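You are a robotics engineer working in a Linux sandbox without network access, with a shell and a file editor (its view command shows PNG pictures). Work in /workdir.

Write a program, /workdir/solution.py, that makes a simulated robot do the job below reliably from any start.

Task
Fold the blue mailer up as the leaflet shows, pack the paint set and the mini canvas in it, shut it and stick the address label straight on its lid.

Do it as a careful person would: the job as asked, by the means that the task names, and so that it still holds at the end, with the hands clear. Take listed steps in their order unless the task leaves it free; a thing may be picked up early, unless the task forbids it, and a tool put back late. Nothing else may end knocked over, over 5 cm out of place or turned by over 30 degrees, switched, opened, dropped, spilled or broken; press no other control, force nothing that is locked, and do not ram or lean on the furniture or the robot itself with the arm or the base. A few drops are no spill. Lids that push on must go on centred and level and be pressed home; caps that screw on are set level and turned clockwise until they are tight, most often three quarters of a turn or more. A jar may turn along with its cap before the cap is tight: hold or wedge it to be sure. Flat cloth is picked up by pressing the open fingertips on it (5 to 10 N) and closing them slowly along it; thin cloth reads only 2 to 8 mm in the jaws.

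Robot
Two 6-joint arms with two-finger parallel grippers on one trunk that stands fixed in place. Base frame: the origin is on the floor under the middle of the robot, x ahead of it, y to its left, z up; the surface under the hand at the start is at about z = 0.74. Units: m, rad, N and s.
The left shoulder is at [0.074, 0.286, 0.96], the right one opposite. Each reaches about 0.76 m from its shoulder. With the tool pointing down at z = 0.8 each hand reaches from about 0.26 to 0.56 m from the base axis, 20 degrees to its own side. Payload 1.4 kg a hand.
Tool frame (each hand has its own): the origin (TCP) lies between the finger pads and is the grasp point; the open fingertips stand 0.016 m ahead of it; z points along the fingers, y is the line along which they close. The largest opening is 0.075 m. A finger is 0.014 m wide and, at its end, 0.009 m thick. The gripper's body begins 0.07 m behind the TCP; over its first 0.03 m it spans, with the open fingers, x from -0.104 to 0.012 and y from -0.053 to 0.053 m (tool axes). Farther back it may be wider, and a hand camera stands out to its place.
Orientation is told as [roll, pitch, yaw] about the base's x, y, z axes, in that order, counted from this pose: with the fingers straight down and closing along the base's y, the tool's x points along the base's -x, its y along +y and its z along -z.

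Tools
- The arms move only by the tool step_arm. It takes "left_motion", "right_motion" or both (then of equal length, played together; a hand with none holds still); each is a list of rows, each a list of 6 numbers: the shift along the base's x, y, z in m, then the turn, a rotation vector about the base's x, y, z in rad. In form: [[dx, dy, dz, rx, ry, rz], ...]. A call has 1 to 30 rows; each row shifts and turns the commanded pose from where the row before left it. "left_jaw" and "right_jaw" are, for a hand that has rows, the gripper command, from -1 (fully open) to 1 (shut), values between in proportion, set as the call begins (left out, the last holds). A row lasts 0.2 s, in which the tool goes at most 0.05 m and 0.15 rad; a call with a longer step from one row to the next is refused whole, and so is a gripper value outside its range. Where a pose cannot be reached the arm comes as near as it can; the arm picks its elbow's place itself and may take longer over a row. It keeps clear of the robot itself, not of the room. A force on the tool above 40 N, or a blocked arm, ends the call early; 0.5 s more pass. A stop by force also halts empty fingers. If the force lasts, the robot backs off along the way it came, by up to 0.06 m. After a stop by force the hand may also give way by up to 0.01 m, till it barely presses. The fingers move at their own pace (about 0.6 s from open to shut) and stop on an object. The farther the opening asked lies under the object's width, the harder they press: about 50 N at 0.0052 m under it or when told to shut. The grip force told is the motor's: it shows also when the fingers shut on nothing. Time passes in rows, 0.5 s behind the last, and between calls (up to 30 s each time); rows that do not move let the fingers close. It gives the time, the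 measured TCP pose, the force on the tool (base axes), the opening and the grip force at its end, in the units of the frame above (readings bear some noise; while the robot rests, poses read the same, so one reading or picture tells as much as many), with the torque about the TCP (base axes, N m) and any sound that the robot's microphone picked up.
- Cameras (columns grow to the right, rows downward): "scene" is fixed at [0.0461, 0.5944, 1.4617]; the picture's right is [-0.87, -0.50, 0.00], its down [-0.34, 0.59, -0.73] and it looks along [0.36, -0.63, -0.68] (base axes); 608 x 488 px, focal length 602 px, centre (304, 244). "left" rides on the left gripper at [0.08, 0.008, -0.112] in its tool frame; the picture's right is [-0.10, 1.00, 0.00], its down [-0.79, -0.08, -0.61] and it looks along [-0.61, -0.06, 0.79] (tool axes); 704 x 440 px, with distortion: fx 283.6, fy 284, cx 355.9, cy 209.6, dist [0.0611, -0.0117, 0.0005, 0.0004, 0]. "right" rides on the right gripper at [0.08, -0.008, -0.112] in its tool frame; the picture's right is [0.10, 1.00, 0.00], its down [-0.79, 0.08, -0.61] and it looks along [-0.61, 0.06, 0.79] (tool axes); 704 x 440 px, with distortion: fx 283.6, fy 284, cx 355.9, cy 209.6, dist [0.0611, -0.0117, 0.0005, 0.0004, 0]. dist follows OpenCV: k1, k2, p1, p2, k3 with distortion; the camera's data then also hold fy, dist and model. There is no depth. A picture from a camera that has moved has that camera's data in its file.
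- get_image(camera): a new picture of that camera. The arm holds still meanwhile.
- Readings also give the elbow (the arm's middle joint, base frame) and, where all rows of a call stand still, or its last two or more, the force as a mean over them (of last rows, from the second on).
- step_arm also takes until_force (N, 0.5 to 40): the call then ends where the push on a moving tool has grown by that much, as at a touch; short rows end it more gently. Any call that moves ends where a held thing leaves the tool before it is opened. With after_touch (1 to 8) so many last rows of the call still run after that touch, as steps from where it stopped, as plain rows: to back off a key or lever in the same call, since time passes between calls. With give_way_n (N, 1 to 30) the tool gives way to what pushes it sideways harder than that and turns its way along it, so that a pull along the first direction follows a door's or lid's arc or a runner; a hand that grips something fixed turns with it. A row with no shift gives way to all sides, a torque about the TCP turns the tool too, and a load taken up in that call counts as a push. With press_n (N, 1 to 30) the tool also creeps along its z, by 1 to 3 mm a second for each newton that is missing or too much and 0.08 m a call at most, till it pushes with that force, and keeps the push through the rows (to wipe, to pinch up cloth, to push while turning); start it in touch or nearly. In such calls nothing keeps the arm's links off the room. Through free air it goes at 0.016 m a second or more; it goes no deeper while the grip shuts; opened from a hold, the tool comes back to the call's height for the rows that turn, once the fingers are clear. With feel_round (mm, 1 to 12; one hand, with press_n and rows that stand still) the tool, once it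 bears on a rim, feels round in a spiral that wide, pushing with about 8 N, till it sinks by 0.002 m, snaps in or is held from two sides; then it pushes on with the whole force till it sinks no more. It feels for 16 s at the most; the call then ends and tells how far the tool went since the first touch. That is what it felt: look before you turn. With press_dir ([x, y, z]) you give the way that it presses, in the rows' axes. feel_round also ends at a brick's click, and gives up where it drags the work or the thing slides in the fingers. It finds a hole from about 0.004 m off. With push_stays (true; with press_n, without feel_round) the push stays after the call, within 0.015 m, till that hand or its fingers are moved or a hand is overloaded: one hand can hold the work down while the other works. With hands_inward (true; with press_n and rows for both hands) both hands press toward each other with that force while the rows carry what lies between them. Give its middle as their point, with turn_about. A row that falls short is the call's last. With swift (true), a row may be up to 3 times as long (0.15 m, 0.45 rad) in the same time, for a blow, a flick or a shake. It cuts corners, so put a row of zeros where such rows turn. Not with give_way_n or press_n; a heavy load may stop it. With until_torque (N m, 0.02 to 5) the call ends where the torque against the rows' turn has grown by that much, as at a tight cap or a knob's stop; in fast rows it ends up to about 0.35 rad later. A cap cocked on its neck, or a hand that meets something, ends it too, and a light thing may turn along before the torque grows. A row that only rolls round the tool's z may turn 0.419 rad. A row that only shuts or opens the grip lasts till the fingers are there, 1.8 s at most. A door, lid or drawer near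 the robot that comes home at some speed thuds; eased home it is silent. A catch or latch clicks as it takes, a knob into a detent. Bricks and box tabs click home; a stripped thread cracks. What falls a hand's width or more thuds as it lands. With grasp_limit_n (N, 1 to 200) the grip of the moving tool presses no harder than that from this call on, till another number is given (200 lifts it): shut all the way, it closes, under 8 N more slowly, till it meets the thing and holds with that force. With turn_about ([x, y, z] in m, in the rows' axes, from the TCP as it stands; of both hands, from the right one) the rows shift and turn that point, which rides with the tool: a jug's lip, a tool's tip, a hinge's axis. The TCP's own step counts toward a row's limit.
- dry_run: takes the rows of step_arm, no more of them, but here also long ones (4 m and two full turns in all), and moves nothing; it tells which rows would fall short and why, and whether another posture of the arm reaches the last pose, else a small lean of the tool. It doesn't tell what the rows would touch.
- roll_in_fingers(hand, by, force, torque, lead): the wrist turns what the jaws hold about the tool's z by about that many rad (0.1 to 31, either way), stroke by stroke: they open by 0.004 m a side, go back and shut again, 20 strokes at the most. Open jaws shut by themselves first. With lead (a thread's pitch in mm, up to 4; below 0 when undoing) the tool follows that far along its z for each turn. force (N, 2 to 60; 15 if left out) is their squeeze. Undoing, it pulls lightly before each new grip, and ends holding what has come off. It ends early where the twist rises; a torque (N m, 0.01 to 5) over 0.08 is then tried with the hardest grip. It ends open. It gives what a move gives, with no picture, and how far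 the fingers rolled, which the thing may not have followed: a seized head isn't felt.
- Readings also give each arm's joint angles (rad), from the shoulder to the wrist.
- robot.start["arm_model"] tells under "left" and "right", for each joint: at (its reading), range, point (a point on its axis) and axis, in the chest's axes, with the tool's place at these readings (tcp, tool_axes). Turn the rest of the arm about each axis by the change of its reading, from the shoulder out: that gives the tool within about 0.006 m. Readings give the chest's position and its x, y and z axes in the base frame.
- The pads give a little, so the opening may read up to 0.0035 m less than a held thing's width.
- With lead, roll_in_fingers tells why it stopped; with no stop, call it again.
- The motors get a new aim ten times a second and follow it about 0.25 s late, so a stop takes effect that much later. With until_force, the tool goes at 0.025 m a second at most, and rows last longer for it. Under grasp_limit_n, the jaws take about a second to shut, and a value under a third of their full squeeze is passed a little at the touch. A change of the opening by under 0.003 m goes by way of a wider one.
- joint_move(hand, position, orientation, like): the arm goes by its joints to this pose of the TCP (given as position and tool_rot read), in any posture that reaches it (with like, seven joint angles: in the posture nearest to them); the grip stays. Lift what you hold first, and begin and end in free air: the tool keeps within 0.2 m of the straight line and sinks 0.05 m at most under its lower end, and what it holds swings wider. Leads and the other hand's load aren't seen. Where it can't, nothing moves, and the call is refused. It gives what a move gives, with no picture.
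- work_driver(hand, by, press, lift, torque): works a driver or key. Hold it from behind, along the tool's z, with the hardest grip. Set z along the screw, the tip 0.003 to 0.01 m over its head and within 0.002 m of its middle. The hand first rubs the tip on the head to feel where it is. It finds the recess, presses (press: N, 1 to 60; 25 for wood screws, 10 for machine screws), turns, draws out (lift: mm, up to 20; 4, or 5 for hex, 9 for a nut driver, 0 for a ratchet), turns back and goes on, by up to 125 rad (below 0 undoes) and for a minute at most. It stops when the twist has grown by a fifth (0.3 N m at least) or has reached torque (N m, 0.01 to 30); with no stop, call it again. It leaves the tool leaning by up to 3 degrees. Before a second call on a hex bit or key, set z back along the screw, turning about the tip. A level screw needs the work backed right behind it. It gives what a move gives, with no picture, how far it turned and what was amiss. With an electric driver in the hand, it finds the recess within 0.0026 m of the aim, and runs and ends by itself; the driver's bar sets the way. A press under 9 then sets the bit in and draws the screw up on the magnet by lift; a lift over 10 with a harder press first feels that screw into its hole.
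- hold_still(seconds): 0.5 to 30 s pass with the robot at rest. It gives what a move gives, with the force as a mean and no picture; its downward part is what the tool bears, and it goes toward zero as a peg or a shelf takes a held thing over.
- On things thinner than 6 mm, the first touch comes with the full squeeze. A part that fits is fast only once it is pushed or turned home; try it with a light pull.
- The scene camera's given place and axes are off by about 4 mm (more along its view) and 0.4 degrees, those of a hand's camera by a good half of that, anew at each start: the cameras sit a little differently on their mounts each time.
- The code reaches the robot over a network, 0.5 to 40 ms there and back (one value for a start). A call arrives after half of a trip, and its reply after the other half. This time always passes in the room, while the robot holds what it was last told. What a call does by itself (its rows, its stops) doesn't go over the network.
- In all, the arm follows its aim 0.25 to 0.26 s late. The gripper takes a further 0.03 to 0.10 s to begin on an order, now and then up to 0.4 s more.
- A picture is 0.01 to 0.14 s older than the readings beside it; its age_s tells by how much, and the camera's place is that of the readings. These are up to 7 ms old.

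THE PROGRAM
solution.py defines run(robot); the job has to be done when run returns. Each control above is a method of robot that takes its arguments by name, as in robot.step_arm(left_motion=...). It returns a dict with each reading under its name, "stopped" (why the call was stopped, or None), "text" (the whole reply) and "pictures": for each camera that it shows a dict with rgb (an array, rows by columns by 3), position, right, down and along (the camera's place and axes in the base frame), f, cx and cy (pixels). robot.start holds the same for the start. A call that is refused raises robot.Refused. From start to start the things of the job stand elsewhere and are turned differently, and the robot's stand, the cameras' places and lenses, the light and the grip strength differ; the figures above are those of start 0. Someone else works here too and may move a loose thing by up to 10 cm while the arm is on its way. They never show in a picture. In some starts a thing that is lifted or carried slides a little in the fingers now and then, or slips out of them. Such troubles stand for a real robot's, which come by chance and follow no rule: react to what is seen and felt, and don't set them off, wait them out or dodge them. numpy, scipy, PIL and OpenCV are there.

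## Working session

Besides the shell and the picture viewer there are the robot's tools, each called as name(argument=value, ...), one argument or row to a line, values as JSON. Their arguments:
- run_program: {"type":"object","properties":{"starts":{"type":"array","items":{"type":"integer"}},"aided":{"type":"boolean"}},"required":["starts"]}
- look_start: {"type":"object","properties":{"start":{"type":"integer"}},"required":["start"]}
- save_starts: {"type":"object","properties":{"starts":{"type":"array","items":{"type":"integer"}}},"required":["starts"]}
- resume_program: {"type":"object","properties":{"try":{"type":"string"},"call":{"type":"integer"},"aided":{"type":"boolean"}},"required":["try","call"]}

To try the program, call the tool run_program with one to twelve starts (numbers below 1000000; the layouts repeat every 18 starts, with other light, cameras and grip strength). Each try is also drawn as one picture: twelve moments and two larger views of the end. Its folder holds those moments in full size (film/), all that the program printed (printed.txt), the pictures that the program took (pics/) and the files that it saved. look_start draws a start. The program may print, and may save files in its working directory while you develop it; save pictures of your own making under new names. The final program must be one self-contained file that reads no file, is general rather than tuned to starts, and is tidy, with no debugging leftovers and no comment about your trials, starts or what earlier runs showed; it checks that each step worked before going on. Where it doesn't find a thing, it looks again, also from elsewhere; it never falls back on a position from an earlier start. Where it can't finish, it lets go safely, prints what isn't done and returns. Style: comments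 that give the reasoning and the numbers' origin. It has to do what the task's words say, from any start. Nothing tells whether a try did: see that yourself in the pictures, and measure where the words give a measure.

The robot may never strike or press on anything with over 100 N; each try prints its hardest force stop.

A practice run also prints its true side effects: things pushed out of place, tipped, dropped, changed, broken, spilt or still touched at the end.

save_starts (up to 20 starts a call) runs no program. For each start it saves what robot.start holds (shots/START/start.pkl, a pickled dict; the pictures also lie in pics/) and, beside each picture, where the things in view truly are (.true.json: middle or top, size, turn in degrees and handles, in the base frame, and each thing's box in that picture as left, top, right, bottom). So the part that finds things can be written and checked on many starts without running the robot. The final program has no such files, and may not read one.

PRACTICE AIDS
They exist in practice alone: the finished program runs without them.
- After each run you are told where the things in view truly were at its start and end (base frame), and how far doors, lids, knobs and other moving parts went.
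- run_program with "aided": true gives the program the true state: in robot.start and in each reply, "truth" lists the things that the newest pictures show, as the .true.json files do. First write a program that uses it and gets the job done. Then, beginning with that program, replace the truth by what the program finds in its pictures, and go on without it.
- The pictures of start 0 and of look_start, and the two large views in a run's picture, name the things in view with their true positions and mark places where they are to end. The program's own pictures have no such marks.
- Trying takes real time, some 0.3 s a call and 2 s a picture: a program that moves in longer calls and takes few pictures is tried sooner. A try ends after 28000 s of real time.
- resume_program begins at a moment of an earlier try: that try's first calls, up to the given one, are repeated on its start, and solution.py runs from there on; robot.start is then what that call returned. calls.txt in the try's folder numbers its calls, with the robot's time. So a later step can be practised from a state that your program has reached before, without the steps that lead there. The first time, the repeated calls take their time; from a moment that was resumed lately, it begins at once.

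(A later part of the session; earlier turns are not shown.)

```bash
cd /workdir && cat x.py e54.py src/dev.py
```

```text
def short(n):
    w=n[12:].split(); s={'left':-1,'right':1}.get(w[0])
    k=' '.join(w[1:] if s else w); k={'front wall':'front','back wall':'back','tuck flap':'tuck','lid wing':'wing','outer wall':'outer','wall top':'top','inner wall':'inner'}.get(k,k)
    return (k,s) if s else k
def debug(*a): print(*[round(v,3) if isinstance(v,float) else v for v in a])
def peek(b,arm=None,both=False):
    r=b.rig.robot; n0=r.n; r.cams=[]
    for c in ([arm.hand] if arm else [])+['scene']:
        cam=b.rig.look(c); r.cams.append((r.n,c,cam.T,np.packbits(cam.hidden)))
        if arm and r.truth['blue mailer']['n']==r.n and not both: break
    for v in r.truth.values():
        if v['n']>n0: v['n']=r.n
    return r.truth['blue mailer']
def sounds(b):
    r=b.rig.robot; k=getattr(r,'heard',0) if 'heard' in r.__dict__ else 0; r.heard=len(r.log)
    return ' '.join(l for _,_,x in r.log[k:] for l in x.get('text','').splitlines() if 'sound' in l.lower() or 'click' in l.lower())
def debug_look(b,arm,*a):
    m=peek(b,arm); M=b.mailer.T
    debug('  ',*a,(tip_of(inv(M)@arm.now())*1000).round(1),(arm.force@M[:3,:3]).round(0),round(arm.opening*1000,1),round(arm.squeeze),b.rig.robot.angles(),m['centre'][:2],m['yaw'],m['tilt'] or '',b.rig.reply.get('stopped') or '',sounds(b))
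LOOKS=[]
def true_look(b,arm=None):
    m=peek(b,arm,True); r=b.rig.robot; yaw=np.radians(m['yaw']); B=b.mailer.T; before=b.mailer
    if np.cos(yaw)*B[0,0]+np.sin(yaw)*B[1,0]<0: yaw+=np.pi
    b.mailer=Mailer(b.G@on_table(*m['centre'][:2],yaw),b.mailer.angles|{short(n):t['now'] for n,t in r.truth.items() if 'now' in t and t['n']==r.n})
    import sys
    LOOKS.append(dict(cams=r.cams,before=(before.T,before.angles),after=(b.mailer.T,b.mailer.angles),tilt=m['tilt'],by=sys._getframe(1).f_code.co_qualname,seen=[short(n) for n,t in r.truth.items() if 'now' in t and t['n']==r.n],G=b.G))
    debug('   look',r.angles(),m['centre'][:2],m['yaw'],m['tilt'] or '','' if m['n']==r.n else 'OLD',sounds(b))
Bench.look=true_look
def look_round(b):
    r=b.rig.robot; n0=r.n
    for a in b.arms:
        b.park(b.other(a))
        for T in (pose([0.27,a.side*0.12,0.97],DOWN),pose([0.27,a.side*0.08,0.96],attitude(a,30,15))):
            b.travel(a,T); b.rig.look(a.hand)
    b.park(); b.rig.look('scene')
    for v in r.truth.values():
        if v['n']>n0: v['n']=r.n
    b.mailer=b.mailer.folded({short(n):t['now'] for n,t in r.truth.items() if 'now' in t and t['n']==r.n})
    print('unseen',set(PANELS)-{short(n) for n,t in r.truth.items() if 'now' in t and t['n']==r.n})
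def fresh(robot):
    b=Bench(Rig(robot)); b.survey(); LOOKS.append(dict(scene=b.rig.scene,things=[t.T for t in b.things])); m=robot.truth['blue mailer']; blank=b.mailer.T
    B=on_table(*m['centre'][:2],np.radians(m['yaw'])); B=B if B[:3,0]@blank[:3,0]>0 else B@pose(axes=rot(np.pi*EZ)); b.G=blank@inv(B)
    return b
def begin(robot,around=False):
    rig,ex=restore(robot); b=Bench(rig); b.mailer=Mailer(ex['B'],ex.get('angles')); b.G=ex['G']; b.room=Room(ex['heights'].astype(float),ex['table'])
    for t,T in zip(b.things,ex['things']): t.T=T
    for t,p in zip(b.things,ex.get('packed',[0]*3)): t.packed=p
    b.note_things()
    for a in b.arms: a.read(robot.start)
    b.look()
    if around: look_round(b); print({k:round(v) for k,v in b.mailer.angles.items()})
    return b
def keep(b,name):
    mark(b.rig,name,B=b.mailer.T,G=b.G,angles=b.mailer.angles,heights=b.room.heights.astype(np.float16),table=b.room.table,things=[t.T for t in b.things],packed=[t.packed for t in b.things]); print('  t',round(b.rig.reply['t']),'cpu',round(time.process_time()))
def creases():
    return [Crease('front',59.2,(-30,30),162,90,12),Crease('tuck',52.3,(-25,25))]+[Crease(('top',s),64.7,(-22,22)) for s in (1,-1)]+[Crease(('wing',s),51,(163.7,),159) for s in (1,-1)]
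def true_find(b,thing,arm):
    peek(b,arm); r=b.rig.robot; t=[v for n,v in r.truth.items() if n.endswith(thing.name) and 'centre' in v][0]
    T=b.G@on_table(*t['centre'][:2],np.radians(t['yaw'])); p=apply(inv(b.mailer.T),T[:3,3])
    if thing is b.label: T=max((T@pose(axes=rot(k*np.pi/2*EZ)) for k in range(4)),key=lambda P:P[:3,0]@thing.T[:3,0])
    elif t['size'][0]<t['size'][1]: T=T@pose(axes=rot(np.pi/2*EZ))
    debug('   was',(inv(thing.T)@T)[:2,3]*1000,np.degrees(yaw_of(inv(thing.T)@T)))
    thing.packed=bool(abs(p[0])<0.06 and abs(p[1])<0.04); thing.T=T; b.note_things()
    debug('   find',thing.name,t['centre'],t['yaw'],t['tilt'],t['n']==r.n,'packed'*thing.packed,p*1000)
Bench.find_again=true_find
def watch(b,arm,point,prefer,dist=0.13):
    opts=[]
    for az,el,roll in itertools.product(range(0,360,20),(15,30,45,60),range(0,360,45)):
        z=rot(math.radians(az)*EZ)@rot(math.radians(el)*EY)@EX
        T=tool(point-dist*z,z,rot(math.radians(roll)*z)@cross(EZ,z)); opts.append((-(z@unit(prefer))-0.1*T[2,0],len(opts),T))
    for _,_,T in sorted(opts):
        if arm.room(T)>0.012 and arm.kin.shape(T,OPEN_HAND)[:,2].min()>0.78 and b.clear(arm,[T],OPEN_HAND)[0]>0.03:
            try: b.travel(arm,T,0.075); return True
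            except Trouble as e: print(e)
def label_note(b,arm,*a):
    r=b.rig.robot
    for c in ('left','right'): b.rig.look(c)
    t=r.truth.get('address label'); M=b.mailer.T; p=apply(inv(M)@b.G,t['centre'])*1000
    debug('  ',*a,tip_of(inv(M)@arm.now())*1000,arm.force.round(),round(arm.opening*1000,1),p.round(),round((t['yaw']-np.degrees(yaw_of(inv(b.G)@M)))%180,1),t['tilt'],t['foot_top_z'],r.n-t['n'],r.angles(),sounds(b))
def start_no():
    import os; return int(os.getcwd().split('start')[-1])
def ang(b,*names): return [b.rig.robot.truth.get('blue mailer '+n,{}).get('now') for n in names]
def debug_side(b,arm,side,*a):
    s='right ' if side>0 else 'left '; M=inv(b.mailer.T); o=b.other(arm)
    debug('  ',*a,ang(b,s+'outer wall',s+'wall top',s+'inner wall'),round(arm.opening*1000,1),round(arm.squeeze),round(arm.force[2]),(tip_of(M@o.now())*1000).round() if o.retreat else '',round(o.force[2]),sounds(b))
def debug_lid(b,arm,*a):
    M=b.mailer.T; m=b.rig.robot.truth['blue mailer']; T=inv(M)@arm.now(); y=T[:3,1]*np.sign(T[1,1])
    debug('  ',*a,ang(b,'back wall','lid','tuck flap','left lid wing','right lid wing','front wall'),((tip_of(T)+y*arm.opening/2)*1000).round()[1:],(arm.force@M[:3,:3]).round(),round(arm.opening*1000),round(arm.squeeze),(apply(inv(M)@b.G,m['centre'])*1000).round()[:2],m['tilt'] or '',sounds(b))
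def finish(b):
    b.do([BendTuck()]); keep(b,'g')
    try: b.do([Pack(b,b.goods[0],0)]); b.do([Pack(b,b.goods[1],0.018)])
    except Trouble as e: print('!!',e)
    keep(b,'h'); labels=[StickLabel(b,0),StickLabel(b,180)]
    b.do([Shut(labels)]); keep(b,'i')
    b.do(labels); b.do([SmoothLabel()]); b.park(); keep(b,'j'); b.look()
def main(robot):
    b=fresh(robot); keep(b,'a')
    while b.make_room(0.03): pass
    b.do(creases()); keep(b,'b')
    b.do([Ear('front',s) for s in (1,-1)])
    b.do([BackWall()]); keep(b,'c')
    b.do([Ear('back',s) for s in (1,-1)]); keep(b,'d')
    b.do([RollOver(s) for s in (1,-1)]); keep(b,'f')
    finish(b)


import pickle,base64,builtins,traceback
np.set_printoptions(precision=2,suppress=True,linewidth=200)
_out=open('out.txt','w')
def print(*a): builtins.print(*a,file=_out,flush=True)
class Rec:
    """development only: records all replies"""
    def __init__(s, robot):
        s.r=robot; s.start=robot.start; s.Refused=robot.Refused; s.log=[('start',{},robot.start)]; s.n=N0; s.truth={}; s.marks={}; s.last={}
        s.see(robot.start)
    def see(s,r):
        for t in r.get('truth',[]): s.truth[t['name']]=dict(t,n=s.n)
    def __getattr__(s,name):
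        f=getattr(s.r,name)
        def g(**k):
            s.n+=1; r=f(**k); s.see(r)
            rr=dict(r,n=s.n)
            if 'pictures' in rr:
                rr['pictures']={c:dict(p,rgb=s.keep(p['rgb'])) for c,p in rr['pictures'].items()}
            s.log.append((name,k,rr)); return r
        return g
    def keep(s,rgb):
        name=f'p{s.n}.png'; cv2.imwrite(name,np.asarray(rgb),[cv2.IMWRITE_PNG_COMPRESSION,1]); return name
    def angles(s):
        return ' '.join(f"{''.join(w[0] for w in n[12:].split())}={t['now']:.0f}" for n,t in sorted(s.truth.items()) if 'now' in t and t['n']==s.n and abs(t['now']-s.last.get(n,0))>1.5 and not s.last.update({n:t['now']}))
    def save(s): pickle.dump(s.log,open('log.pkl','wb')); pickle.dump(LOOKS,open('looks.pkl','wb'))
def mark(rig,name,**extra):
    r=rig.robot; d={h:{k:v for k,v in a.__dict__.items() if k!='kin'} for h,a in rig.arms.items()}
    r.marks[name]=dict(n=r.n,arms=d,kin={h:a.kin.__dict__ for h,a in rig.arms.items()},extra=extra,scene=rig.scene)
    r.marks[name]=pickle.loads(pickle.dumps(r.marks[name]))
    pickle.dump(r.marks,open('marks.pkl','wb')); print('== mark',name,r.n)
def restore(robot):
    rig=Rig.__new__(Rig); rig.robot=robot; rig.arms={}; rig.reply=robot.start; rig.clicks=0; rig.scene=STATE['scene']
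    for h in HANDS:
        a=Arm.__new__(Arm); a.__dict__.update(STATE['arms'][h]); a.kin=Kinematics.__new__(Kinematics); k=a.kin; k.__dict__.update(STATE['kin'][h]); rig.arms[h]=a
        k.zero,_,o=k.layout(k.tool); k.sense=np.sign([k.axes[0,2],1,1,1,k.axes[4]@o,k.axes[5]@k.tool[:3,2]])
        a.load=np.zeros((0,4)); a.usual_weight=a.weight(a.kin.posture(pose([0.38,0.1*a.side,0.78],DOWN)))[1]
    rig.left,rig.right=rig.arms['left'],rig.arms['right']
    rig.take(robot.start)
    for a in rig.arms.values():
        if np.linalg.norm(a.reading[:3,3]-a.command[:3,3])>0.004: print('anchor',a.hand,(a.reading[:3,3]-a.command[:3,3])*1000); rig.anchor(a)
    return rig,STATE['extra']
def run(robot):
    rec=Rec(robot)
    try: main(rec)
    except Exception: print(traceback.format_exc()); builtins.print('EXC')
    finally: rec.save()
```

```bash
cd /workdir && cat src/bench.py src/plan.py
```

```text
class Bench:
    """The robot with what it knows of the table and the mailer."""

    def __init__(self, rig):
        self.rig, self.arms = rig, list(rig.arms.values())
        self.room, self.mailer = Room.unseen(), Mailer(np.eye(4))
        self.things = *self.goods, self.label = loose_things()
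        self.parking = {arm: parking(arm, rig.scene[:3, 3]) for arm in self.arms}

    def survey(self):
        blank, views = calibrate(self)
        self.mailer, self.rig.scene = Mailer(blank), views[0].T
        for thing in self.things:
            if not thing.find(views):
                raise Trouble(f"the {thing.name} isn't to be seen")
        self.room = Room.mapped(views, blank, [thing.box() for thing in self.things])
        self.note_things()

    def note_things(self, without=None):
        self.room.set_things([thing.box() for thing in self.things if thing is not without and not thing.packed])

    def other(self, arm):
        return self.rig.right if arm is self.rig.left else self.rig.left

    def clear(self, arm, poses, shape, commands=None):
        """The clearance of each pose from the room, the robot and the mailer."""
        poses, other = np.array(poses), self.other(arm)
        balls = arm.kin.shape(poses, shape)
        gaps = [self.room.gap(balls), self.mailer.gap(balls)]
        for own, others in ((poses, other.aim), (arm.commanded(poses) if commands is None else commands, other.command)):
            beside = other.kin.shape(others, hand_shape(other.opening), True)
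            gaps.append([gap_between(b, beside) for b in arm.kin.shape(own, shape, True)])
        return np.min(gaps, 0)

    def travel(self, arm, target, width=None):
        """To a pose through free air: by the joints, lifted and drawn back as far as it takes."""
        kin, shape = arm.kin, np.vstack([hand_shape(max(arm.opening, width or 0)), arm.load])
        command, end = arm.solve(target)
        if kin.margin(end) < 0:
            raise Trouble(f"the {arm.hand} hand can't reach {np.round(target[:3, 3], 3)}")
        start = kin.posture(arm.command)
        start = arm.q if np.isnan(start).any() else start
        share = np.linspace(0, 1, 21)
        joints = start + share[:, None] * (end - start)
        direct = [kin.forward(q)[0] for q in joints]
        corrections = np.array([between(arm.aim @ inv(direct[0]), target @ inv(command), s) for s in share])
        bulge = np.minimum(1, 5 * np.minimum(share, 1 - share))
        best = (-np.inf, None)
        for up, back, out in DETOURS:
            bent = kin.posture(np.array([shifted(T, b * np.array([-back, arm.side * out, up]))
                                         for b, T in zip(bulge, direct)]))
            if np.isnan(bent).any():
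                continue
            bent = np.clip(bent, np.minimum(joints, kin.range[:, 0] + 0.06), np.maximum(joints, kin.range[:, 1] - 0.06))
            path = np.array([kin.forward(q)[0] for q in bent])
            gaps = self.clear(arm, corrections @ path, shape, path)
            spare = (gaps - np.minimum(0.02, np.interp(share, [0, 0.2, 0.8, 1], [gaps[0], 0.02, 0.02, gaps[-1]]))).min()
            if spare > best[0] + 0.002 and bent[1:-1, 2].min() > 0.5:
                best = (spare, path)
            if best[0] > -0.002:
                break
        if best[0] < -0.018:
            raise Trouble(f"the {arm.hand} hand finds no free way")
        rows = [arm.correction(kin.posture(T)) @ T for T in thinned(best[1], 0.25)[:-1]]
        self.rig.play({arm: rows + [target]}, None if width is None else {arm: width})
        self.rig.settle(arm)

    def park(self, *arms):
        for arm in arms or self.arms:
            if np.linalg.norm(arm.aim - self.parking[arm]) > 0.01:
                self.travel(arm, self.parking[arm])

    def look(self, arm, *loose, stay=False, thorough=False):
        """Brings the mailer's state up to date, from more places if need be; loose are the creases just worked on.

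        Tells whether the pictures have left nothing open.
        """
        expected, near = self.mailer, self.mailer.at("floor", 0, 40)
        views, scenes = [], []
        for count in range(5):
            views.append(Sight(self.rig.look(arm.hand), near))
            scenes.append(Sight(self.rig.look("scene"), near))
            scene = max(scenes, key=lambda sight: (sight.votes > 0).sum())
            fit = Fit([scene] + views[-3:], expected, loose)
            if fit.misfit > 0.8:
                fit = max(fit, Fit(fit.sights, expected, loose if count < 2 else NAMES, wide=True), key=lambda f: f.score)
            debug_fit(self, fit, count)
            if fit.misfit < 0.8:
                self.mailer, near = fit.mailer, fit.mailer.at("floor", 0, 40)
                if stay or count > 1 or not (fit.open_questions() or thorough and count == 0):
                    # What counts is where things are for the hands, so the fixed camera follows theirs by degrees.
                    self.rig.scene = between(scene.calibrated, scene.camera.T, 0.5 * (fit.misfit < 0.6))
                    return not fit.open_questions()
            if stay:
                break
            if not self.other(arm).retreat:
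                with contextlib.suppress(Trouble):
                    self.park(self.other(arm))
                arm = self.other(arm) if count == 2 else arm
            self.view(arm, fit.open_questions(), views)
        if fit.misfit > 1.2:
            raise Trouble("the mailer can't be made out")
        self.mailer = fit.mailer
        return False

    def view(self, arm, wanted, earlier):
        """Takes the hand to where its camera sees some panels well, and from another side than before."""
        m, wanted = self.mailer, NAMES if "floor" in wanted else wanted or NAMES
        target = np.mean([apply(m.frame(name), EDGES[name].mean(0)) for name in wanted], 0) / 2 + m.at("floor", 0, 0, 30) / 2
        options = []
        for *angles, distance in itertools.product(range(-90, 91, 45), (-25, 0, 25, 45), (-25, 0, 25), (0.24, 0.29)):
            axes = attitude(arm, *angles)
            # The middle of what the fingers leave free of the picture lies 17 degrees off their direction.
            eye = target - distance * axes @ [-0.29, 0, 0.96]
            T = pose(eye - axes @ arm.mount[:3, 3], axes)
            if arm.room(T) > 0.012 and self.clear(arm, [T], OPEN_HAND)[0] > 0.035:
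                weights = marks_seen(eye, 60, state_of(m)[None])[2][0]
                seen = sum(math.sqrt(weights[MARK_PANEL == NAMES.index(name)].sum()) for name in wanted)
                apart = min(np.linalg.norm(unit(eye - target) - unit(sight.eye - target)) for sight in earlier)
                options.append((seen * (0.4 + min(apart, 0.6)) / (1 + rows_between(arm.aim, T, 0.25) / 100), len(options), T))
        for *_, T in sorted(options, reverse=True)[:4]:
            with contextlib.suppress(Trouble):
                return self.travel(arm, T)
        self.park(arm)

    def slide(self, arm, way, stations):
        """Takes hold of the mailer and slides it through some stations."""
        rig, start, width = self.rig, stations[0], way.how[1]
        above, grasp = way.poses
        self.park(self.other(arm))
        self.travel(arm, start @ above, width)
        rig.move({arm: start @ grasp}, speed=0.1)
        if way.presses:
            rig.move({arm: arm.loaded(start @ grasp, -8 * EZ)}, speed=0.05)
            rig.play({arm: [arm.loaded(T, -8 * EZ) for T in thinned([S @ grasp for S in stations], 0.08)]})
            self.mailer = self.mailer.moved(arm.now() @ inv(grasp))
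        else:
            rig.grip({arm: 0}, grasp_limit_n=30)
            if 0.001 < arm.opening < 0.013:
                rig.play({arm: thinned([shifted(S @ grasp, 0.006 * EZ) for S in stations] + [stations[-1] @ grasp], 0.12)})
                self.mailer = self.mailer.moved(stations[-1])
            rig.grip({arm: width})
        rig.move({arm: self.mailer.T @ above}, speed=0.15)

    def arrange(self, steps):
        """Slides the mailer, if need be, to where one of some steps can be done; gives that step and its plan."""
        for attempt in range(8):
            choices = [Choice(step, self) for step in steps]
            here, step = max(((c.best(0), c.step) for c in choices), key=lambda o: o[0][0])
            if here[0] > (GOOD if attempt == 0 else 0.009):
                return step, here[1:]
            routes = Routes(self)
            reached = np.flatnonzero(np.isfinite(routes.cost))
            # A sample of the stations will do; it is densest near by.
            odds = np.random.default_rng(attempt).random(len(reached)) * (routes.cost[reached] + 20)
            reached = reached[np.argsort(np.where(reached == routes.first, 0, odds))[:2500]]
            for choice in choices:
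                choice.weigh(routes.stations[reached])
            # A station counts by the steps that it serves well, less the trouble of getting there.
            worth = lambda value: np.where(value > TIGHT, np.minimum(value / (1.5 * GOOD), 1) ** 2, 0)
            total = lambda worths: worths.max(0) + 0.25 * worths.sum(0)
            hope = total(np.array([worth(c.value) for c in choices])) - routes.cost[reached] / 300
            best = (-np.inf, None, None)
            for k in np.argsort(-hope)[:400]:
                if hope[k] < best[0] + 0.03:
                    break
                values = np.array([c.best(k)[0] for c in choices])
                score = total(worth(values)) - routes.cost[reached[k]] / 300
                if values.max() > TIGHT and score > best[0]:
                    best = (score, reached[k], values)
            if best[1] is None:
                if self.make_room(0.25):
                    continue
                raise Trouble("there is no room to " + steps[0].name)
            if best[1] == routes.first:
                return step, here[1:]
            debug('station', routes.stations[best[1]][:2, 3], round(math.degrees(yaw_of(routes.stations[best[1]]))), best[2] * 1000, routes.cost[best[1]])
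            (arm, way), stations, _ = routes.first_stroke(best[1])
            try:
                self.slide(arm, way, stations)
            except Trouble as trouble:
                debug('!!', trouble)
                self.withdraw([arm])
            self.look(arm)
        raise Trouble("the mailer can't be brought into place to " + steps[0].name)

    def do(self, steps):
        """Does some steps in the order that their places suggest, each until the mailer shows that it has worked."""
        tries = dict.fromkeys(steps, 0)
        while steps := [step for step in steps if not step.done(self.mailer, tries[step])]:
            step = max(steps, key=tries.get)
            if tries[step] >= 5:
                raise Trouble("it didn't work to " + step.name)
            step, (arm, way, holder, *holds) = self.arrange(steps)
            debug('--', step.name, arm.hand, way.how, *[hold.how for hold in holds])
            tries[step] += 1
            step.failures += ((arm, way.how, self.mailer.T),)
            try:
                if not holds:
                    self.park(holder)
                step.run(self, arm, way, holder, *holds)
            except Trouble as trouble:
                debug('!!', trouble)
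                self.withdraw([arm, holder], step.opening)
                self.look(arm, *step.loose, thorough=True)

    def grasps_on(self, thing):
        """For each arm and tilt of the hand with which a thing can be picked up: the clearance and the grasp."""
        self.note_things(without=thing)
        found = {}
        # The jaws square a thing up that lies a little askew between them.
        for arm, tilt, flip, skew in itertools.product(self.arms, (0, -12, 12, -24, 24, -36, 36), (1, -1), (0, -0.25, 0.25)):
            G = thing.T @ pose(axes=rot(skew * EZ)) @ thing.grasp(flip, tilt)
            way = Way([shifted(G, 0.075 * EZ), G], hand_shape(2 * thing.half[1] + 0.02), None)
            gap = min(way.clearance(arm, np.eye(4)[None], self.room, True)[0],
                      self.mailer.gap(placed(way.poses, upper(way.shape, 0.006))).min() + 0.004)
            gap = min(gap, 0.01) if skew else gap
            if gap > found.get((arm, tilt), (TIGHT,))[0]:
                found[arm, tilt] = (gap, G)
        self.note_things()
        return found

    def find_again(self, thing, arm):
        """Looks for a thing where it should be; if it isn't there, all over the table and in the box."""
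        cameras = [self.rig.look(name) for name in (arm.hand, "scene")]
        if not thing.find(cameras, thing.T, 0.11):
            self.park()
            cameras = [self.rig.look("scene")]
            for seeker in self.arms:
                for T in overviews(seeker):
                    with contextlib.suppress(Trouble):
                        self.travel(seeker, T)
                        cameras.append(self.rig.look(seeker.hand))
                self.park(seeker)
            in_box = [shifted(self.mailer.T, (CARD + level) * EZ) for level in (0, self.goods[0].height)]
            if not (any(thing.find(cameras, T, 0.04) for T in in_box if thing in self.goods) or thing.find(cameras)):
                raise Trouble(f"the {thing.name} isn't to be seen")
        thing.packed = (np.abs(apply(inv(self.mailer.T), thing.T[:3, 3])[:2]) < [0.05, 0.025]).all()
        self.note_things()
        debug_found(self, thing)

    def confirm(self, thing, arm):
        """Looks at a thing from close by before it is touched; gives the small change of its pose."""
        before, hovering = thing.T, arm.aim
        self.find_again(thing, arm)
        change = inv(before) @ thing.T
        change = change @ pose(axes=rot(np.pi * (change[0, 0] < 0) * EZ))
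        if np.linalg.norm(change[:3, 3]) > 0.015 or abs(yaw_of(change)) > 0.15 or np.linalg.norm(arm.aim - hovering) > 0.01:
            raise Trouble(f"the {thing.name} has been moved")
        return before @ change @ inv(before)

    def carry(self, thing, arm, flip, tilt, goal, lift):
        """Picks a thing up and sets it down at goal, coming down from lift above it."""
        rig, width = self.rig, 2 * thing.half[1]
        _, G = self.grasps_on(thing).get((arm, tilt), (0, None))
        if G is None:
            raise Trouble(f"the {thing.name} can't be got at")
        self.travel(arm, shifted(G, 0.075 * EZ), min(0.075, width + 0.024))
        G = self.confirm(thing, arm) @ G
        rig.move({arm: [shifted(G, 0.04 * EZ), G]}, speed=0.1)
        rig.play({arm: [arm.aim] * 5}, {arm: 0}, grasp_limit_n=30)
        held = lambda: abs(arm.opening - width + 0.001) < 0.004
        try:
            if held():
                rig.move({arm: shifted(G, 0.075 * EZ)}, speed=0.12)
            if held():
                arm.load = placed(inv(G) @ thing.T, np.pad(np.vstack([thing.outline, thing.outline / 2]), ((0, 0), (0, 2))))
                self.note_things(without=thing)
                G = goal @ thing.grasp(flip, tilt)
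< truncated lines 272-424 >
...t32), p[:2], True) > -0.012
                                           for p in row] for row in flat])
        for T, half in boxes:
            known |= (np.abs(apply(inv(T), cells))[..., :2] < half[:2] + 0.012 + half[2]).all(-1)
        known = ~ndimage.binary_opening(~known, np.ones((3, 3)), border_value=1)
        # Where no table shows past a thing, it is a leaflet, which leans back by 1 in 3.
        behind = cells[..., 0] - np.maximum.accumulate(np.where(known, cells[..., 0], 0), 0)
        heights = np.where(known, 0, np.minimum(0.01 + 3 * behind, 0.4))
        for z in np.arange(0.22, 0.01, -0.02):
            heights[~known & shows_table(z)] = z
        # Shadows make low patches: small ones, and some beside the loose things.
        patches, count = ndimage.label(heights > 0)
        shadow = (ndimage.maximum(heights, patches, range(count + 1)) < 0.045) & (np.bincount(patches.ravel()) < 60)
        heights[shadow[patches]] = 0
        for T, half in boxes:
            heights[(heights < 0.045) & (np.abs(apply(inv(T), cells))[..., :2] < half[:2] + 0.045).all(-1)] = 0
        return cls(heights, table)

    @classmethod
    def cells(cls):
        return np.dstack([*(np.indices(cls.SHAPE) * cls.CELL + cls.CORNER[:2, None, None]), np.full(cls.SHAPE, TABLE)])

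    def set_things(self, boxes):
        """Adds loose things, each a pose and its half sizes, to what stands fixed."""
        heights = self.heights.copy()
        for T, half in boxes:
            under = (np.abs(apply(inv(T), self.cells()))[..., :2] < half[:2]).all(-1)
            heights[under] = np.maximum(heights[under], T[2, 3] + half[2] - TABLE)
        free = (np.arange(self.LEVELS) + 0.5) * self.CELL > heights[..., None]
        field = np.float32((ndimage.distance_transform_edt(free) - 0.5) * self.CELL)
        self.fields = {kind: np.minimum(field, near).ravel() for kind, near in self.robot.items()}

    def index(self, points, axis):
        cell = ((points[..., axis] - self.CORNER[axis]) / self.CELL + 0.5).astype(np.int32)
        return np.clip(cell, 0, (*self.SHAPE, self.LEVELS)[axis] - 1)

    def gap(self, balls, kind="hand"):
        flat = (self.index(balls, 0) * self.SHAPE[1] + self.index(balls, 1)) * self.LEVELS + self.index(balls, 2)
        return (self.fields[kind][flat] - balls[..., 3]).min(-1)

    def bears(self, points):
        return self.table[self.index(points, 0), self.index(points, 1)].all(-1)


# A clearance of GOOD covers what the arms' calibration and their sag leave open; under TIGHT nothing is tried.
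GOOD, TIGHT = 0.014, 0.005


class Way:
    """One hand's part in a step: key poses in the mailer's frame, the first of them in free air."""

    def __init__(self, poses, shape, how, cost=0.0, presses=False, only=None, shared=(slice(None),)):
        self.poses, self.shape, self.how, self.cost = np.array(poses), shape, how, cost
        self.presses = presses   # on the card, so that the table must be under its last pose
        self.only = only         # the arm that it is for, if not for both
        self.shared = shared     # for each duty of the other hand, the poses at which it is there too

    def clearance(self, arm, stations, room, alone):
        T = stations[:, None] @ self.poses
        gap = np.where((room.bears(T[:, -1:, :3, 3]) | (not self.presses)) & (self.only in (None, arm)), 1.0, -1.0)
        for k in range(len(self.poses)):
            ok = gap > TIGHT
            gap[ok] = np.minimum(gap[ok], arm.reach(T[ok, k]))
        for k in range(len(self.poses)):
            ok = gap > TIGHT
            balls = arm.kin.shape(T[ok, k], self.shape[OUTERMOST])
            gap[ok] = np.minimum(gap[ok], room.gap(balls, arm.hand if alone else "hand"))
        return gap


class Step:
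    """Something to be done to the mailer. It offers ways for the working hand and for one that holds."""
    name = ""
    support = [(0, 0)]   # places on the blank (mm) that need the table under them
    loose = ()           # the creases that it changes
    opening = 0.03       # of the jaws, to let go if it fails
    failures = ()        # the arm, the way and the station of each try that didn't work

    def ways(self, m):
        raise NotImplementedError

    def duties(self, m):
        """For each thing that the other hand has to do in turn, the holds that would serve."""
        return []

    def states(self, m):
        return [m]

    def sequel(self, m):
        """Steps of which one has to be possible afterwards at the same station, and the mailer as they find it."""
        return [], m


class Choice:
    """The best way of doing a step, for each of many places of the mailer (stations)."""

    def __init__(self, step, bench, m=None):
        self.step, self.m, self.room, self.arms = step, m or bench.mailer.own(), bench.room, bench.arms
        self.ways, self.duties, self.hand_gaps = step.ways(self.m), step.duties(self.m), {}
        steps, after = step.sequel(self.m)
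        self.sequel = [Choice(later, bench, after) for later in steps]
        self.here = bench.mailer.T
        self.weigh(self.here[None])

    def weigh(self, stations):
        step, m, room, self.stations = self.step, self.m, self.room, stations
        self.space = np.where(room.bears(placed(stations, np.pad(step.support, ((0, 0), (0, 2))) / 1000)), 1.0, -1.0)
        # The card may come nearer to things than a hand may, and where it lies already it has room.
        lying = np.where(np.abs(stations - self.here).max((1, 2)) < 1e-6, 1, rims_gap(m.rims(), stations, room))
        swept = [state.rims()[np.abs(state.rims() - m.rims()).max(1) > 0.001] for state in step.states(m)]
        for gap in [lying] + [rims_gap(rims, stations, room) for rims in swept if len(rims)]:
            self.space = np.minimum(self.space, gap + 0.008)
        self.work = self.values(self.ways, self.space > TIGHT, not self.duties)
        for arm, how, T in step.failures:
            # What has failed at about this station is left as a last resort, and that arm is trusted less there.
            near = np.linalg.norm((stations - T)[:, :2] @ [[0.1, 0], [0, 0], [0, 0], [0, 1]], axis=(1, 2)) < 0.04
            share = np.where(near, np.array([[0.15 if way.how == how else 0.7] for way in self.ways] or 1), 1)
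            values = self.work[self.arms.index(arm)]
            values[:] = np.minimum(values, TIGHT + share * (values - TIGHT))
        by_arm, self.holding = self.work.max(1), []
        for holds in self.duties:
            self.holding.append(self.values(holds, by_arm.max(0) > TIGHT, False))
            by_arm = np.minimum(by_arm, self.holding[-1].max(1)[::-1])
        self.value = by_arm.max(0)
        for later in self.sequel:
            later.weigh(stations)
        if self.sequel:
            self.value = np.minimum(self.value, np.max([later.value for later in self.sequel], 0))

    def values(self, ways, wanted, alone):
        """Clearance less cost, by arm, way and station."""
        out = np.full((2, max(1, len(ways)), len(wanted)), -1, np.float32)
        for (a, arm), (w, way) in itertools.product(enumerate(self.arms), enumerate(ways)):
            gap = np.minimum(way.clearance(arm, self.stations[wanted], self.room, alone), self.space[wanted])
            out[a, w, wanted] = np.minimum(gap, 2 * GOOD) - way.cost
        return out

    def best(self, k):
        """At one station: the value, the working arm and its way, the other arm and its hold for each duty."""
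        best = (-1.0,)
        for flat in np.argsort(-self.work[..., k], None)[:24]:
            a, w = np.unravel_index(flat, self.work.shape[:2])
            value, holds = self.work[a, w, k], []
            for duty in range(len(self.duties)):
                if value > max(best[0], TIGHT):
                    value, hold = self.beside(a, w, duty, k, max(best[0], TIGHT), value)
                    holds.append(hold)
            if value > max(best[0], TIGHT):
                best = (value, self.arms[a], self.ways[w], self.arms[1 - a], *holds)
        if self.sequel and best[0] > TIGHT:
            best = (min(best[0], max(later.best(k)[0] for later in self.sequel)), *best[1:])
        return best

    def beside(self, a, w, duty, k, least, enough):
        """The best hold for a duty beside a way of the working arm, and its value."""
        way, holds, S = self.ways[w], self.duties[duty], self.stations[k]
        poses = way.poses[way.shared[duty]]
        if not holds:
            return -1.0, None
        if (w, duty) not in self.hand_gaps:
            self.hand_gaps[w, duty] = hands_apart(placed(poses, way.shape), placed(np.array([h.poses[-1] for h in holds]), SHUT_HAND))
        hopes = np.minimum(self.holding[duty][1 - a, :, k], self.hand_gaps[w, duty])
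        order = np.argsort(-hopes)[:30]
        order = order[hopes[order] > least]
        if not len(order):
            return -1.0, None
        # The forearms, unlike the hands, lie differently at each station.
        arm, holder, values = self.arms[a], self.arms[1 - a], hopes[order]
        poses, held = S @ poses, S @ np.array([holds[h].poses[-1] for h in order])
        for poses, held in ((poses, held), (arm.commanded(poses), holder.commanded(held))):
            if values.max() > least:
                swept, balls, hand = arm.kin.shape(poses, way.shape, True), holder.kin.shape(held, SHUT_HAND, True), len(SHUT_HAND)
                values = np.min([values, hands_apart(swept[:, hand:], balls), hands_apart(swept[:, :hand], balls[:, hand:])], 0)
        return min(values.max(), enough), holds[order[values.argmax()]]


def hands_apart(swept, others):
    """The room between one arm's balls in some poses and the other's in each of some, less what the robot keeps."""
    swept = swept.reshape(-1, 4)
    small, large = swept[swept[:, 3] < 0.01], swept[swept[:, 3] >= 0.01]
    gaps = cdist(others.reshape(-1, 4)[:, :3], large[:, :3]) - large[:, 3] - 0.003
    gaps = gaps.min(1).reshape(others.shape[:2])
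    if len(small):
        distance, nearest = cKDTree(small[:, :3]).query(others[..., :3], distance_upper_bound=0.1)
        gaps = np.minimum(gaps, distance - np.r_[small[:, 3], 0][nearest] - 0.007)
    return (gaps - others[..., 3]).min(1)


def rims_gap(rims, stations, room):
    """How far points of the mailer are from the things on the table, and from the robot, at each station."""
    return np.concatenate([room.gap(placed(part, rims), "card") for part in np.array_split(stations, len(stations) // 2000 + 1)])


def handles(m):
    """Holds by which the mailer can be slid about: on standing flaps and walls, or with both fingertips on the card."""
    spots = [("front", u, -84) for u in (-35, 35)] + [("tuck", 0, 232)]
    spots += [(("inner", s), s * 188, 0) for s in (1, -1)] + [(("wing", s), s * 104, 160) for s in (1, -1)]
    spots = [(name, u, v) for name, u, v in spots if 55 < m.slope(name) < 110 and m.at(name, u, v)[2] < 0.075]
    spots += [(("outer", s), s * 125, -10) for s in (1, -1) if m.locked(s)]
    ways = []
    for (name, u, v), flip, tilt in itertools.product(spots, (1, -1), (0, -20, 20) if len(spots) < 4 else (0,)):
        # The jaws come down nearer to upright than the flap stands, and turn it that far.
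        turn = np.clip(88 - m.slope(name), -8, 18)
        G, own = m.folded({name: m.angles[name] + turn}).grasping(name, u, v, flip, tilt), [name]
        if name[0] == "outer":
            G, own = shifted(G, 0.0034 * m.way(name, 0, 0, 1)), [key for key in PANELS if key[1] == name[1]]
        poses, width = [shifted(G, -0.055 * G[:3, 2]), G], 0.028 + 0.001 * abs(turn)
        if m.gap(placed(np.array(poses), hand_shape(width)), own).min() > 0.005:
            # A pull on the front wall could bend it open again while nothing holds it.
            ways.append(Way(poses, hand_shape(width), (name, width), abs(tilt) * 1e-4 + 0.002 * (name == "front")))
    return ways


class Routes:
    """The stations that the mailer can be slid to, with what it takes to get there."""
    STEP = (0.015, 0.015, math.radians(7.5))
    REGRASP = 25   # as costly as so many steps

    def __init__(self, bench):
        m, room = bench.mailer.own(), bench.room
        here = np.r_[bench.mailer.T[:2, 3], yaw_of(bench.mailer.T)]
        spans = [np.arange(min(0, round((low - at) / step)), max(0, round((high - at) / step)) + 1)
                 for at, step, low, high in zip(here, self.STEP, (0.2, -0.34), (0.54, 0.22))] + [np.arange(48)]
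        index = np.stack(np.meshgrid(*spans, indexing="ij"), -1)
        places = here + index.reshape(-1, 3) * self.STEP
        stations = np.array([on_table(0, 0, yaw) for yaw in places[:48, 2]])[index[..., 2].ravel()]
        stations[:, :2, 3] = places[:, :2]
        first = np.flatnonzero(~index.reshape(-1, 3).any(1))[0]
        gap = rims_gap(m.rims(), stations, room)
        middle = placed(stations, np.array([[0, 0.02, 0, 0], [0, 0.06, 0, 0]]))
        free = (gap >= min(0.004, gap[first])) & room.bears(middle)
        free[first] = True
        number = np.where(free, np.cumsum(free) - 1, -1).reshape(index.shape[:3])
        self.stations, self.gap, self.first, n = stations[free], gap[free], number.ravel()[first], free.sum()
        self.grasps = [(arm, way) for arm in bench.rig.arms.values() for way in handles(m)]
        # One layer of the graph for the mailer let go, and one for each grasp.
        padded = np.pad(number, ((1, 1), (1, 1), (0, 0)), constant_values=-1)
        steps = [(np.roll(padded, d, (0, 1, 2))[1:-1, 1:-1][number >= 0], np.linalg.norm(d))
                 for d in itertools.product((-1, 0, 1), repeat=3) if d > (0, 0, 0)]
        near = np.clip(1 - self.gap / 0.015, 0, 2) * 6
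        edges = [(np.zeros(0, np.int32),) * 3]
        for layer, (arm, way) in enumerate(self.grasps, 1):
            reach = way.clearance(arm, self.stations, room, True)
            ok = reach > 0.01
            a = np.flatnonzero(ok)
            edges.append((np.int32(a), np.int32(a + layer * n), self.REGRASP * (0.5 + 100 * way.cost) + 0 * a))
            for b, length in steps:
                a = np.flatnonzero(ok & (b >= 0) & ok[b])
                edges.append((np.int32(a + layer * n), np.int32(b[a] + layer * n), length * (1 + near[a] + near[b[a]])))
        a, b, cost = map(np.concatenate, zip(*edges))
        graph = sparse.csr_matrix((cost, (a, b)), shape=(n * (len(self.grasps) + 1),) * 2)
        cost, self.before = dijkstra(graph, False, self.first, True)
        self.cost = cost[:n]

    def first_stroke(self, goal):
        """The grasp and the stations of the first part of the way to a station, and whether that is all of it."""
        nodes, n = [goal], len(self.stations)
        while nodes[-1] != self.first:
            nodes.append(self.before[nodes[-1]])
        stroke = list(itertools.takewhile(lambda node: node >= n, nodes[-2::-1]))
        return self.grasps[stroke[0] // n - 1], self.stations[np.array(stroke) % n], len(stroke) == len(nodes) - 2
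```

```bash
cd /workdir && cp -r src old/src_086pre && sed -n 262,375p src/bench.py && sed -n 1,50p src/plan.py
```

```text
        rig.move({arm: [shifted(G, 0.04 * EZ), G]}, speed=0.1)
        rig.play({arm: [arm.aim] * 5}, {arm: 0}, grasp_limit_n=30)
        held = lambda: abs(arm.opening - width + 0.001) < 0.004
        try:
            if held():
                rig.move({arm: shifted(G, 0.075 * EZ)}, speed=0.12)
            if held():
                arm.load = placed(inv(G) @ thing.T, np.pad(np.vstack([thing.outline, thing.outline / 2]), ((0, 0), (0, 2))))
                self.note_things(without=thing)
                G = goal @ thing.grasp(flip, tilt)
                self.travel(arm, shifted(G, lift * EZ))
            if held():
                rig.move({arm: [shifted(G, 0.015 * EZ)]}, speed=0.1)
                rig.move({arm: G}, speed=0.04)
            if not held():
                raise Trouble(f"the {thing.name} isn't in the hand")
            rig.grip({arm: width + 0.008})
            rig.move({arm: shifted(G, lift * EZ)}, speed=0.12)
            thing.T = goal
        finally:
            arm.load = arm.load[:0]
            self.find_again(thing, arm)

    def move_aside(self, thing):
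        """Carries a thing that is in the way to the edge of where the hands reach."""
        thing.moved_aside = True
        for _ in range(3):
            grasps = self.grasps_on(thing)
            self.note_things(without=thing)
            places = np.array([on_table(x, y, yaw) for x, y, yaw in itertools.product(
                np.arange(0.22, 0.56, 0.02), np.arange(-0.6, 0.6, 0.02), np.radians(np.arange(0, 180, 30)))])
            rim = np.pad(np.vstack([thing.outline * 1.3, thing.outline * [0, 1.8]]), ((0, 0), (0, 2)))
            spots = placed(places, rim)
            free = np.minimum(self.room.gap(spots, "card"), self.mailer.gap(spots) - 0.03)
            places = places[self.room.bears(spots) & (free > 0.02)]
            # The mailer is worked on midway between the shoulders.
            far = np.minimum(np.abs(places[:, 1, 3] + 0.05), 0.42) - 0.1 * np.linalg.norm(places[:, :2, 3] - thing.T[:2, 3], axis=1)
            best = (-np.inf,)
            for ((arm, tilt), (gap, _)), flip in itertools.product(grasps.items(), (1, -1)):
                G = thing.grasp(flip, tilt)
                gaps = Way([shifted(G, 0.075 * EZ), G], OPEN_HAND, None).clearance(arm, places, self.room, True)
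                worth = np.where(gaps > GOOD, far + 5 * min(gap, GOOD) + np.minimum(gaps, 0.03) - 5e-4 * abs(tilt), -np.inf)
                if len(worth) and worth.max() > best[0]:
                    best = (worth.max(), arm, flip, tilt, places[worth.argmax()])
            self.note_things()
            if len(best) == 1:
                return
            debug('aside', thing.name, thing.T[:2, 3], best[1].hand, best[2:4], best[4][:2, 3])
            try:
                self.park(self.other(best[1]))
                return self.carry(thing, *best[1:], 0.075)
            except Trouble as trouble:
                debug('!!', trouble)
                self.withdraw([best[1]])

    def make_room(self, within):
        """Moves the thing aside that is nearest to the mailer, if any is within some distance."""
        gaps = {thing: self.mailer.gap(placed(thing.T, np.pad(along_outline(thing.outline, 0.01), ((0, 0), (0, 1)))))
                for thing in self.goods if not thing.moved_aside and not thing.packed}
        near = [thing for thing in sorted(gaps, key=gaps.get) if gaps[thing] < within]
        for thing in near[:1]:
            self.move_aside(thing)
        return bool(near)

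    def withdraw(self, arms, opening=0.03):
        """Lets go, draws the hands back out the way their fingers point, as far as they can, and parks them."""
        for arm in arms:
            arm.retreat = None
        for arm in arms:
            with contextlib.suppress(Trouble):
                if arm.aim[2, 3] < TABLE + 0.2:
                    self.rig.move({arm: arm.now()}, speed=0.1)
        for arm in sorted(arms, key=lambda arm: arm.opening > 0.001):
            if arm.aim[2, 3] < TABLE + 0.2:
                with contextlib.suppress(Trouble):
                    if 0.001 < arm.opening < opening:
                        self.rig.grip({arm: opening})
                        self.rig.move({arm: arm.now()}, speed=0.1)
                options = [shifted(arm.aim, length * unit(up * EZ - arm.aim[:3, 2]))
                           for length in (0.11, 0.08, 0.05, 0.02) for up in (0, 0.4, 1, 10)]
                with contextlib.suppress(Trouble, StopIteration):
                    self.rig.move({arm: next(T for T in options if arm.room(T) > 0.002)}, speed=0.1)
        for arm in list(arms) * 2:
            with contextlib.suppress(Trouble):
                self.park(arm)

    def press(self, arm, hold, force, first=True):
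        """Holds the mailer down with shut fingertips; if this comes first, the other hand makes way."""
        above, T = self.mailer.T @ hold.poses
        other = self.other(arm)
        beside = other.kin.shape(other.aim, OPEN_HAND, True)
        if first and min(gap_between(arm.kin.shape(P, SHUT_HAND, True), beside) for P in (above, T)) < 0.05:
            self.park(other)
        self.travel(arm, above, 0)
        self.rig.move({arm: shifted(T, -0.012 * T[:3, 2])}, speed=0.15)
        self.rig.move({arm: [shifted(T, -0.003 * EZ), arm.loaded(T, -force * EZ)]}, speed=0.06)
        arm.retreat = [T, above]

    def let_go(self, arm):
        way, arm.retreat = arm.retreat, None
        self.rig.move({arm: way}, speed=0.15)


# Ways round: how far up, back to the robot and out to the arm's own side; the shortest first.
DETOURS = sorted(itertools.product((0, 0.03, 0.06, 0.1, 0.15), (0, 0.04, 0.08, -0.04), (0, 0.06, 0.12)),
                 key=np.linalg.norm)


def thinned(poses, speed):
    """Rows at a steady speed along closely spaced poses."""
    length = np.cumsum([0] + [rows_between(A, B, speed) + 1e-6 for A, B in zip(poses, poses[1:])])
    places = np.interp(np.linspace(0, length[-1], math.ceil(length[-1]) + 1)[1:], length, np.arange(len(poses)))
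    return [between(poses[min(int(s), len(poses) - 2)], poses[min(int(s), len(poses) - 2) + 1],
                    s - min(int(s), len(poses) - 2)) for s in places]


class Room:
    """The table and how far each point above it is from the things that stand there."""
    CELL = 0.007
    CORNER = np.array([0.0, -0.77, TABLE])
    SHAPE, LEVELS = (130, 220), 80

    def __init__(self, heights, table):
        self.heights, self.table = heights, table
        layers = [self.cells() + level * self.CELL * EZ for level in range(self.LEVELS)]

        def field(distance):
            return np.dstack([np.float32(distance(points)) for points in layers])

        plate = field(trunk_distance)
        # What else each kind of thing must keep off: a hand that works alone has the other arm parked beside it.
        # The shelf's size includes the margin that the robot keeps with its hands, which the card doesn't need.
        self.robot = {"card": plate + 0.012, "hand": plate} | {
            hand: np.minimum(plate, field(lambda p: box_distance(p, pose([0.19, -side * 0.41, 1.17]), [0.18, 0.085, 0.21])))
            for hand, side in zip(HANDS, (1, -1))}
        self.set_things([])

    @classmethod
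    def unseen(cls):
        """The room before it is mapped: the table's loose things are up to 0.08 m high, leaflets stand at its back."""
        x = cls.cells()[..., 0]
        return cls(np.clip(3 * (x - 0.48), 0.08, 0.35), x > 0)

    @classmethod
    def mapped(cls, views, blank, boxes):
        """From pictures of the table with the flat blank and some known loose things on it."""
        cells = cls.cells()
        wood, free = [camera.shows("wood") for camera in views], [1 - camera.hidden for camera in views]

        def shows_table(z):
            """Whether about half of the pictures show the table behind each cell at this height."""
            seen, in_view = (sum(table_map(camera, np.float32(image), cls.CELL, cls.CORNER[:2], cls.SHAPE, TABLE + z)
                                 for camera, image in zip(views, images)) for images in (wood, free))
            # From afar, parts of the robot that aren't masked hide much, so the near pictures have their own say.
            return (seen > 0.9) & ((seen > 0.42 * in_view) | (mosaic(views, wood, cls.CELL, cls.CORNER[:2], cls.SHAPE, TABLE + z) > 0.5))

        bare = ndimage.binary_opening(shows_table(0), np.ones((3, 3)))
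        # The table is square to the robot; its front and its left end are where most of the wood stops.
        rows, columns = np.flatnonzero(bare.sum(1) > 25), np.flatnonzero(bare.sum(0) > 15)
        table = np.zeros(cls.SHAPE, bool)
        table[rows[0] + 1:, :columns[-1]] = True
        flat = apply(inv(blank), cells)
        known = bare | ~table | np.array([[cv2.pointPolygonTest(OUTLINE.astype(np.float32), p[:2], True) > -0.012
                                           for p in row] for row in flat])
```

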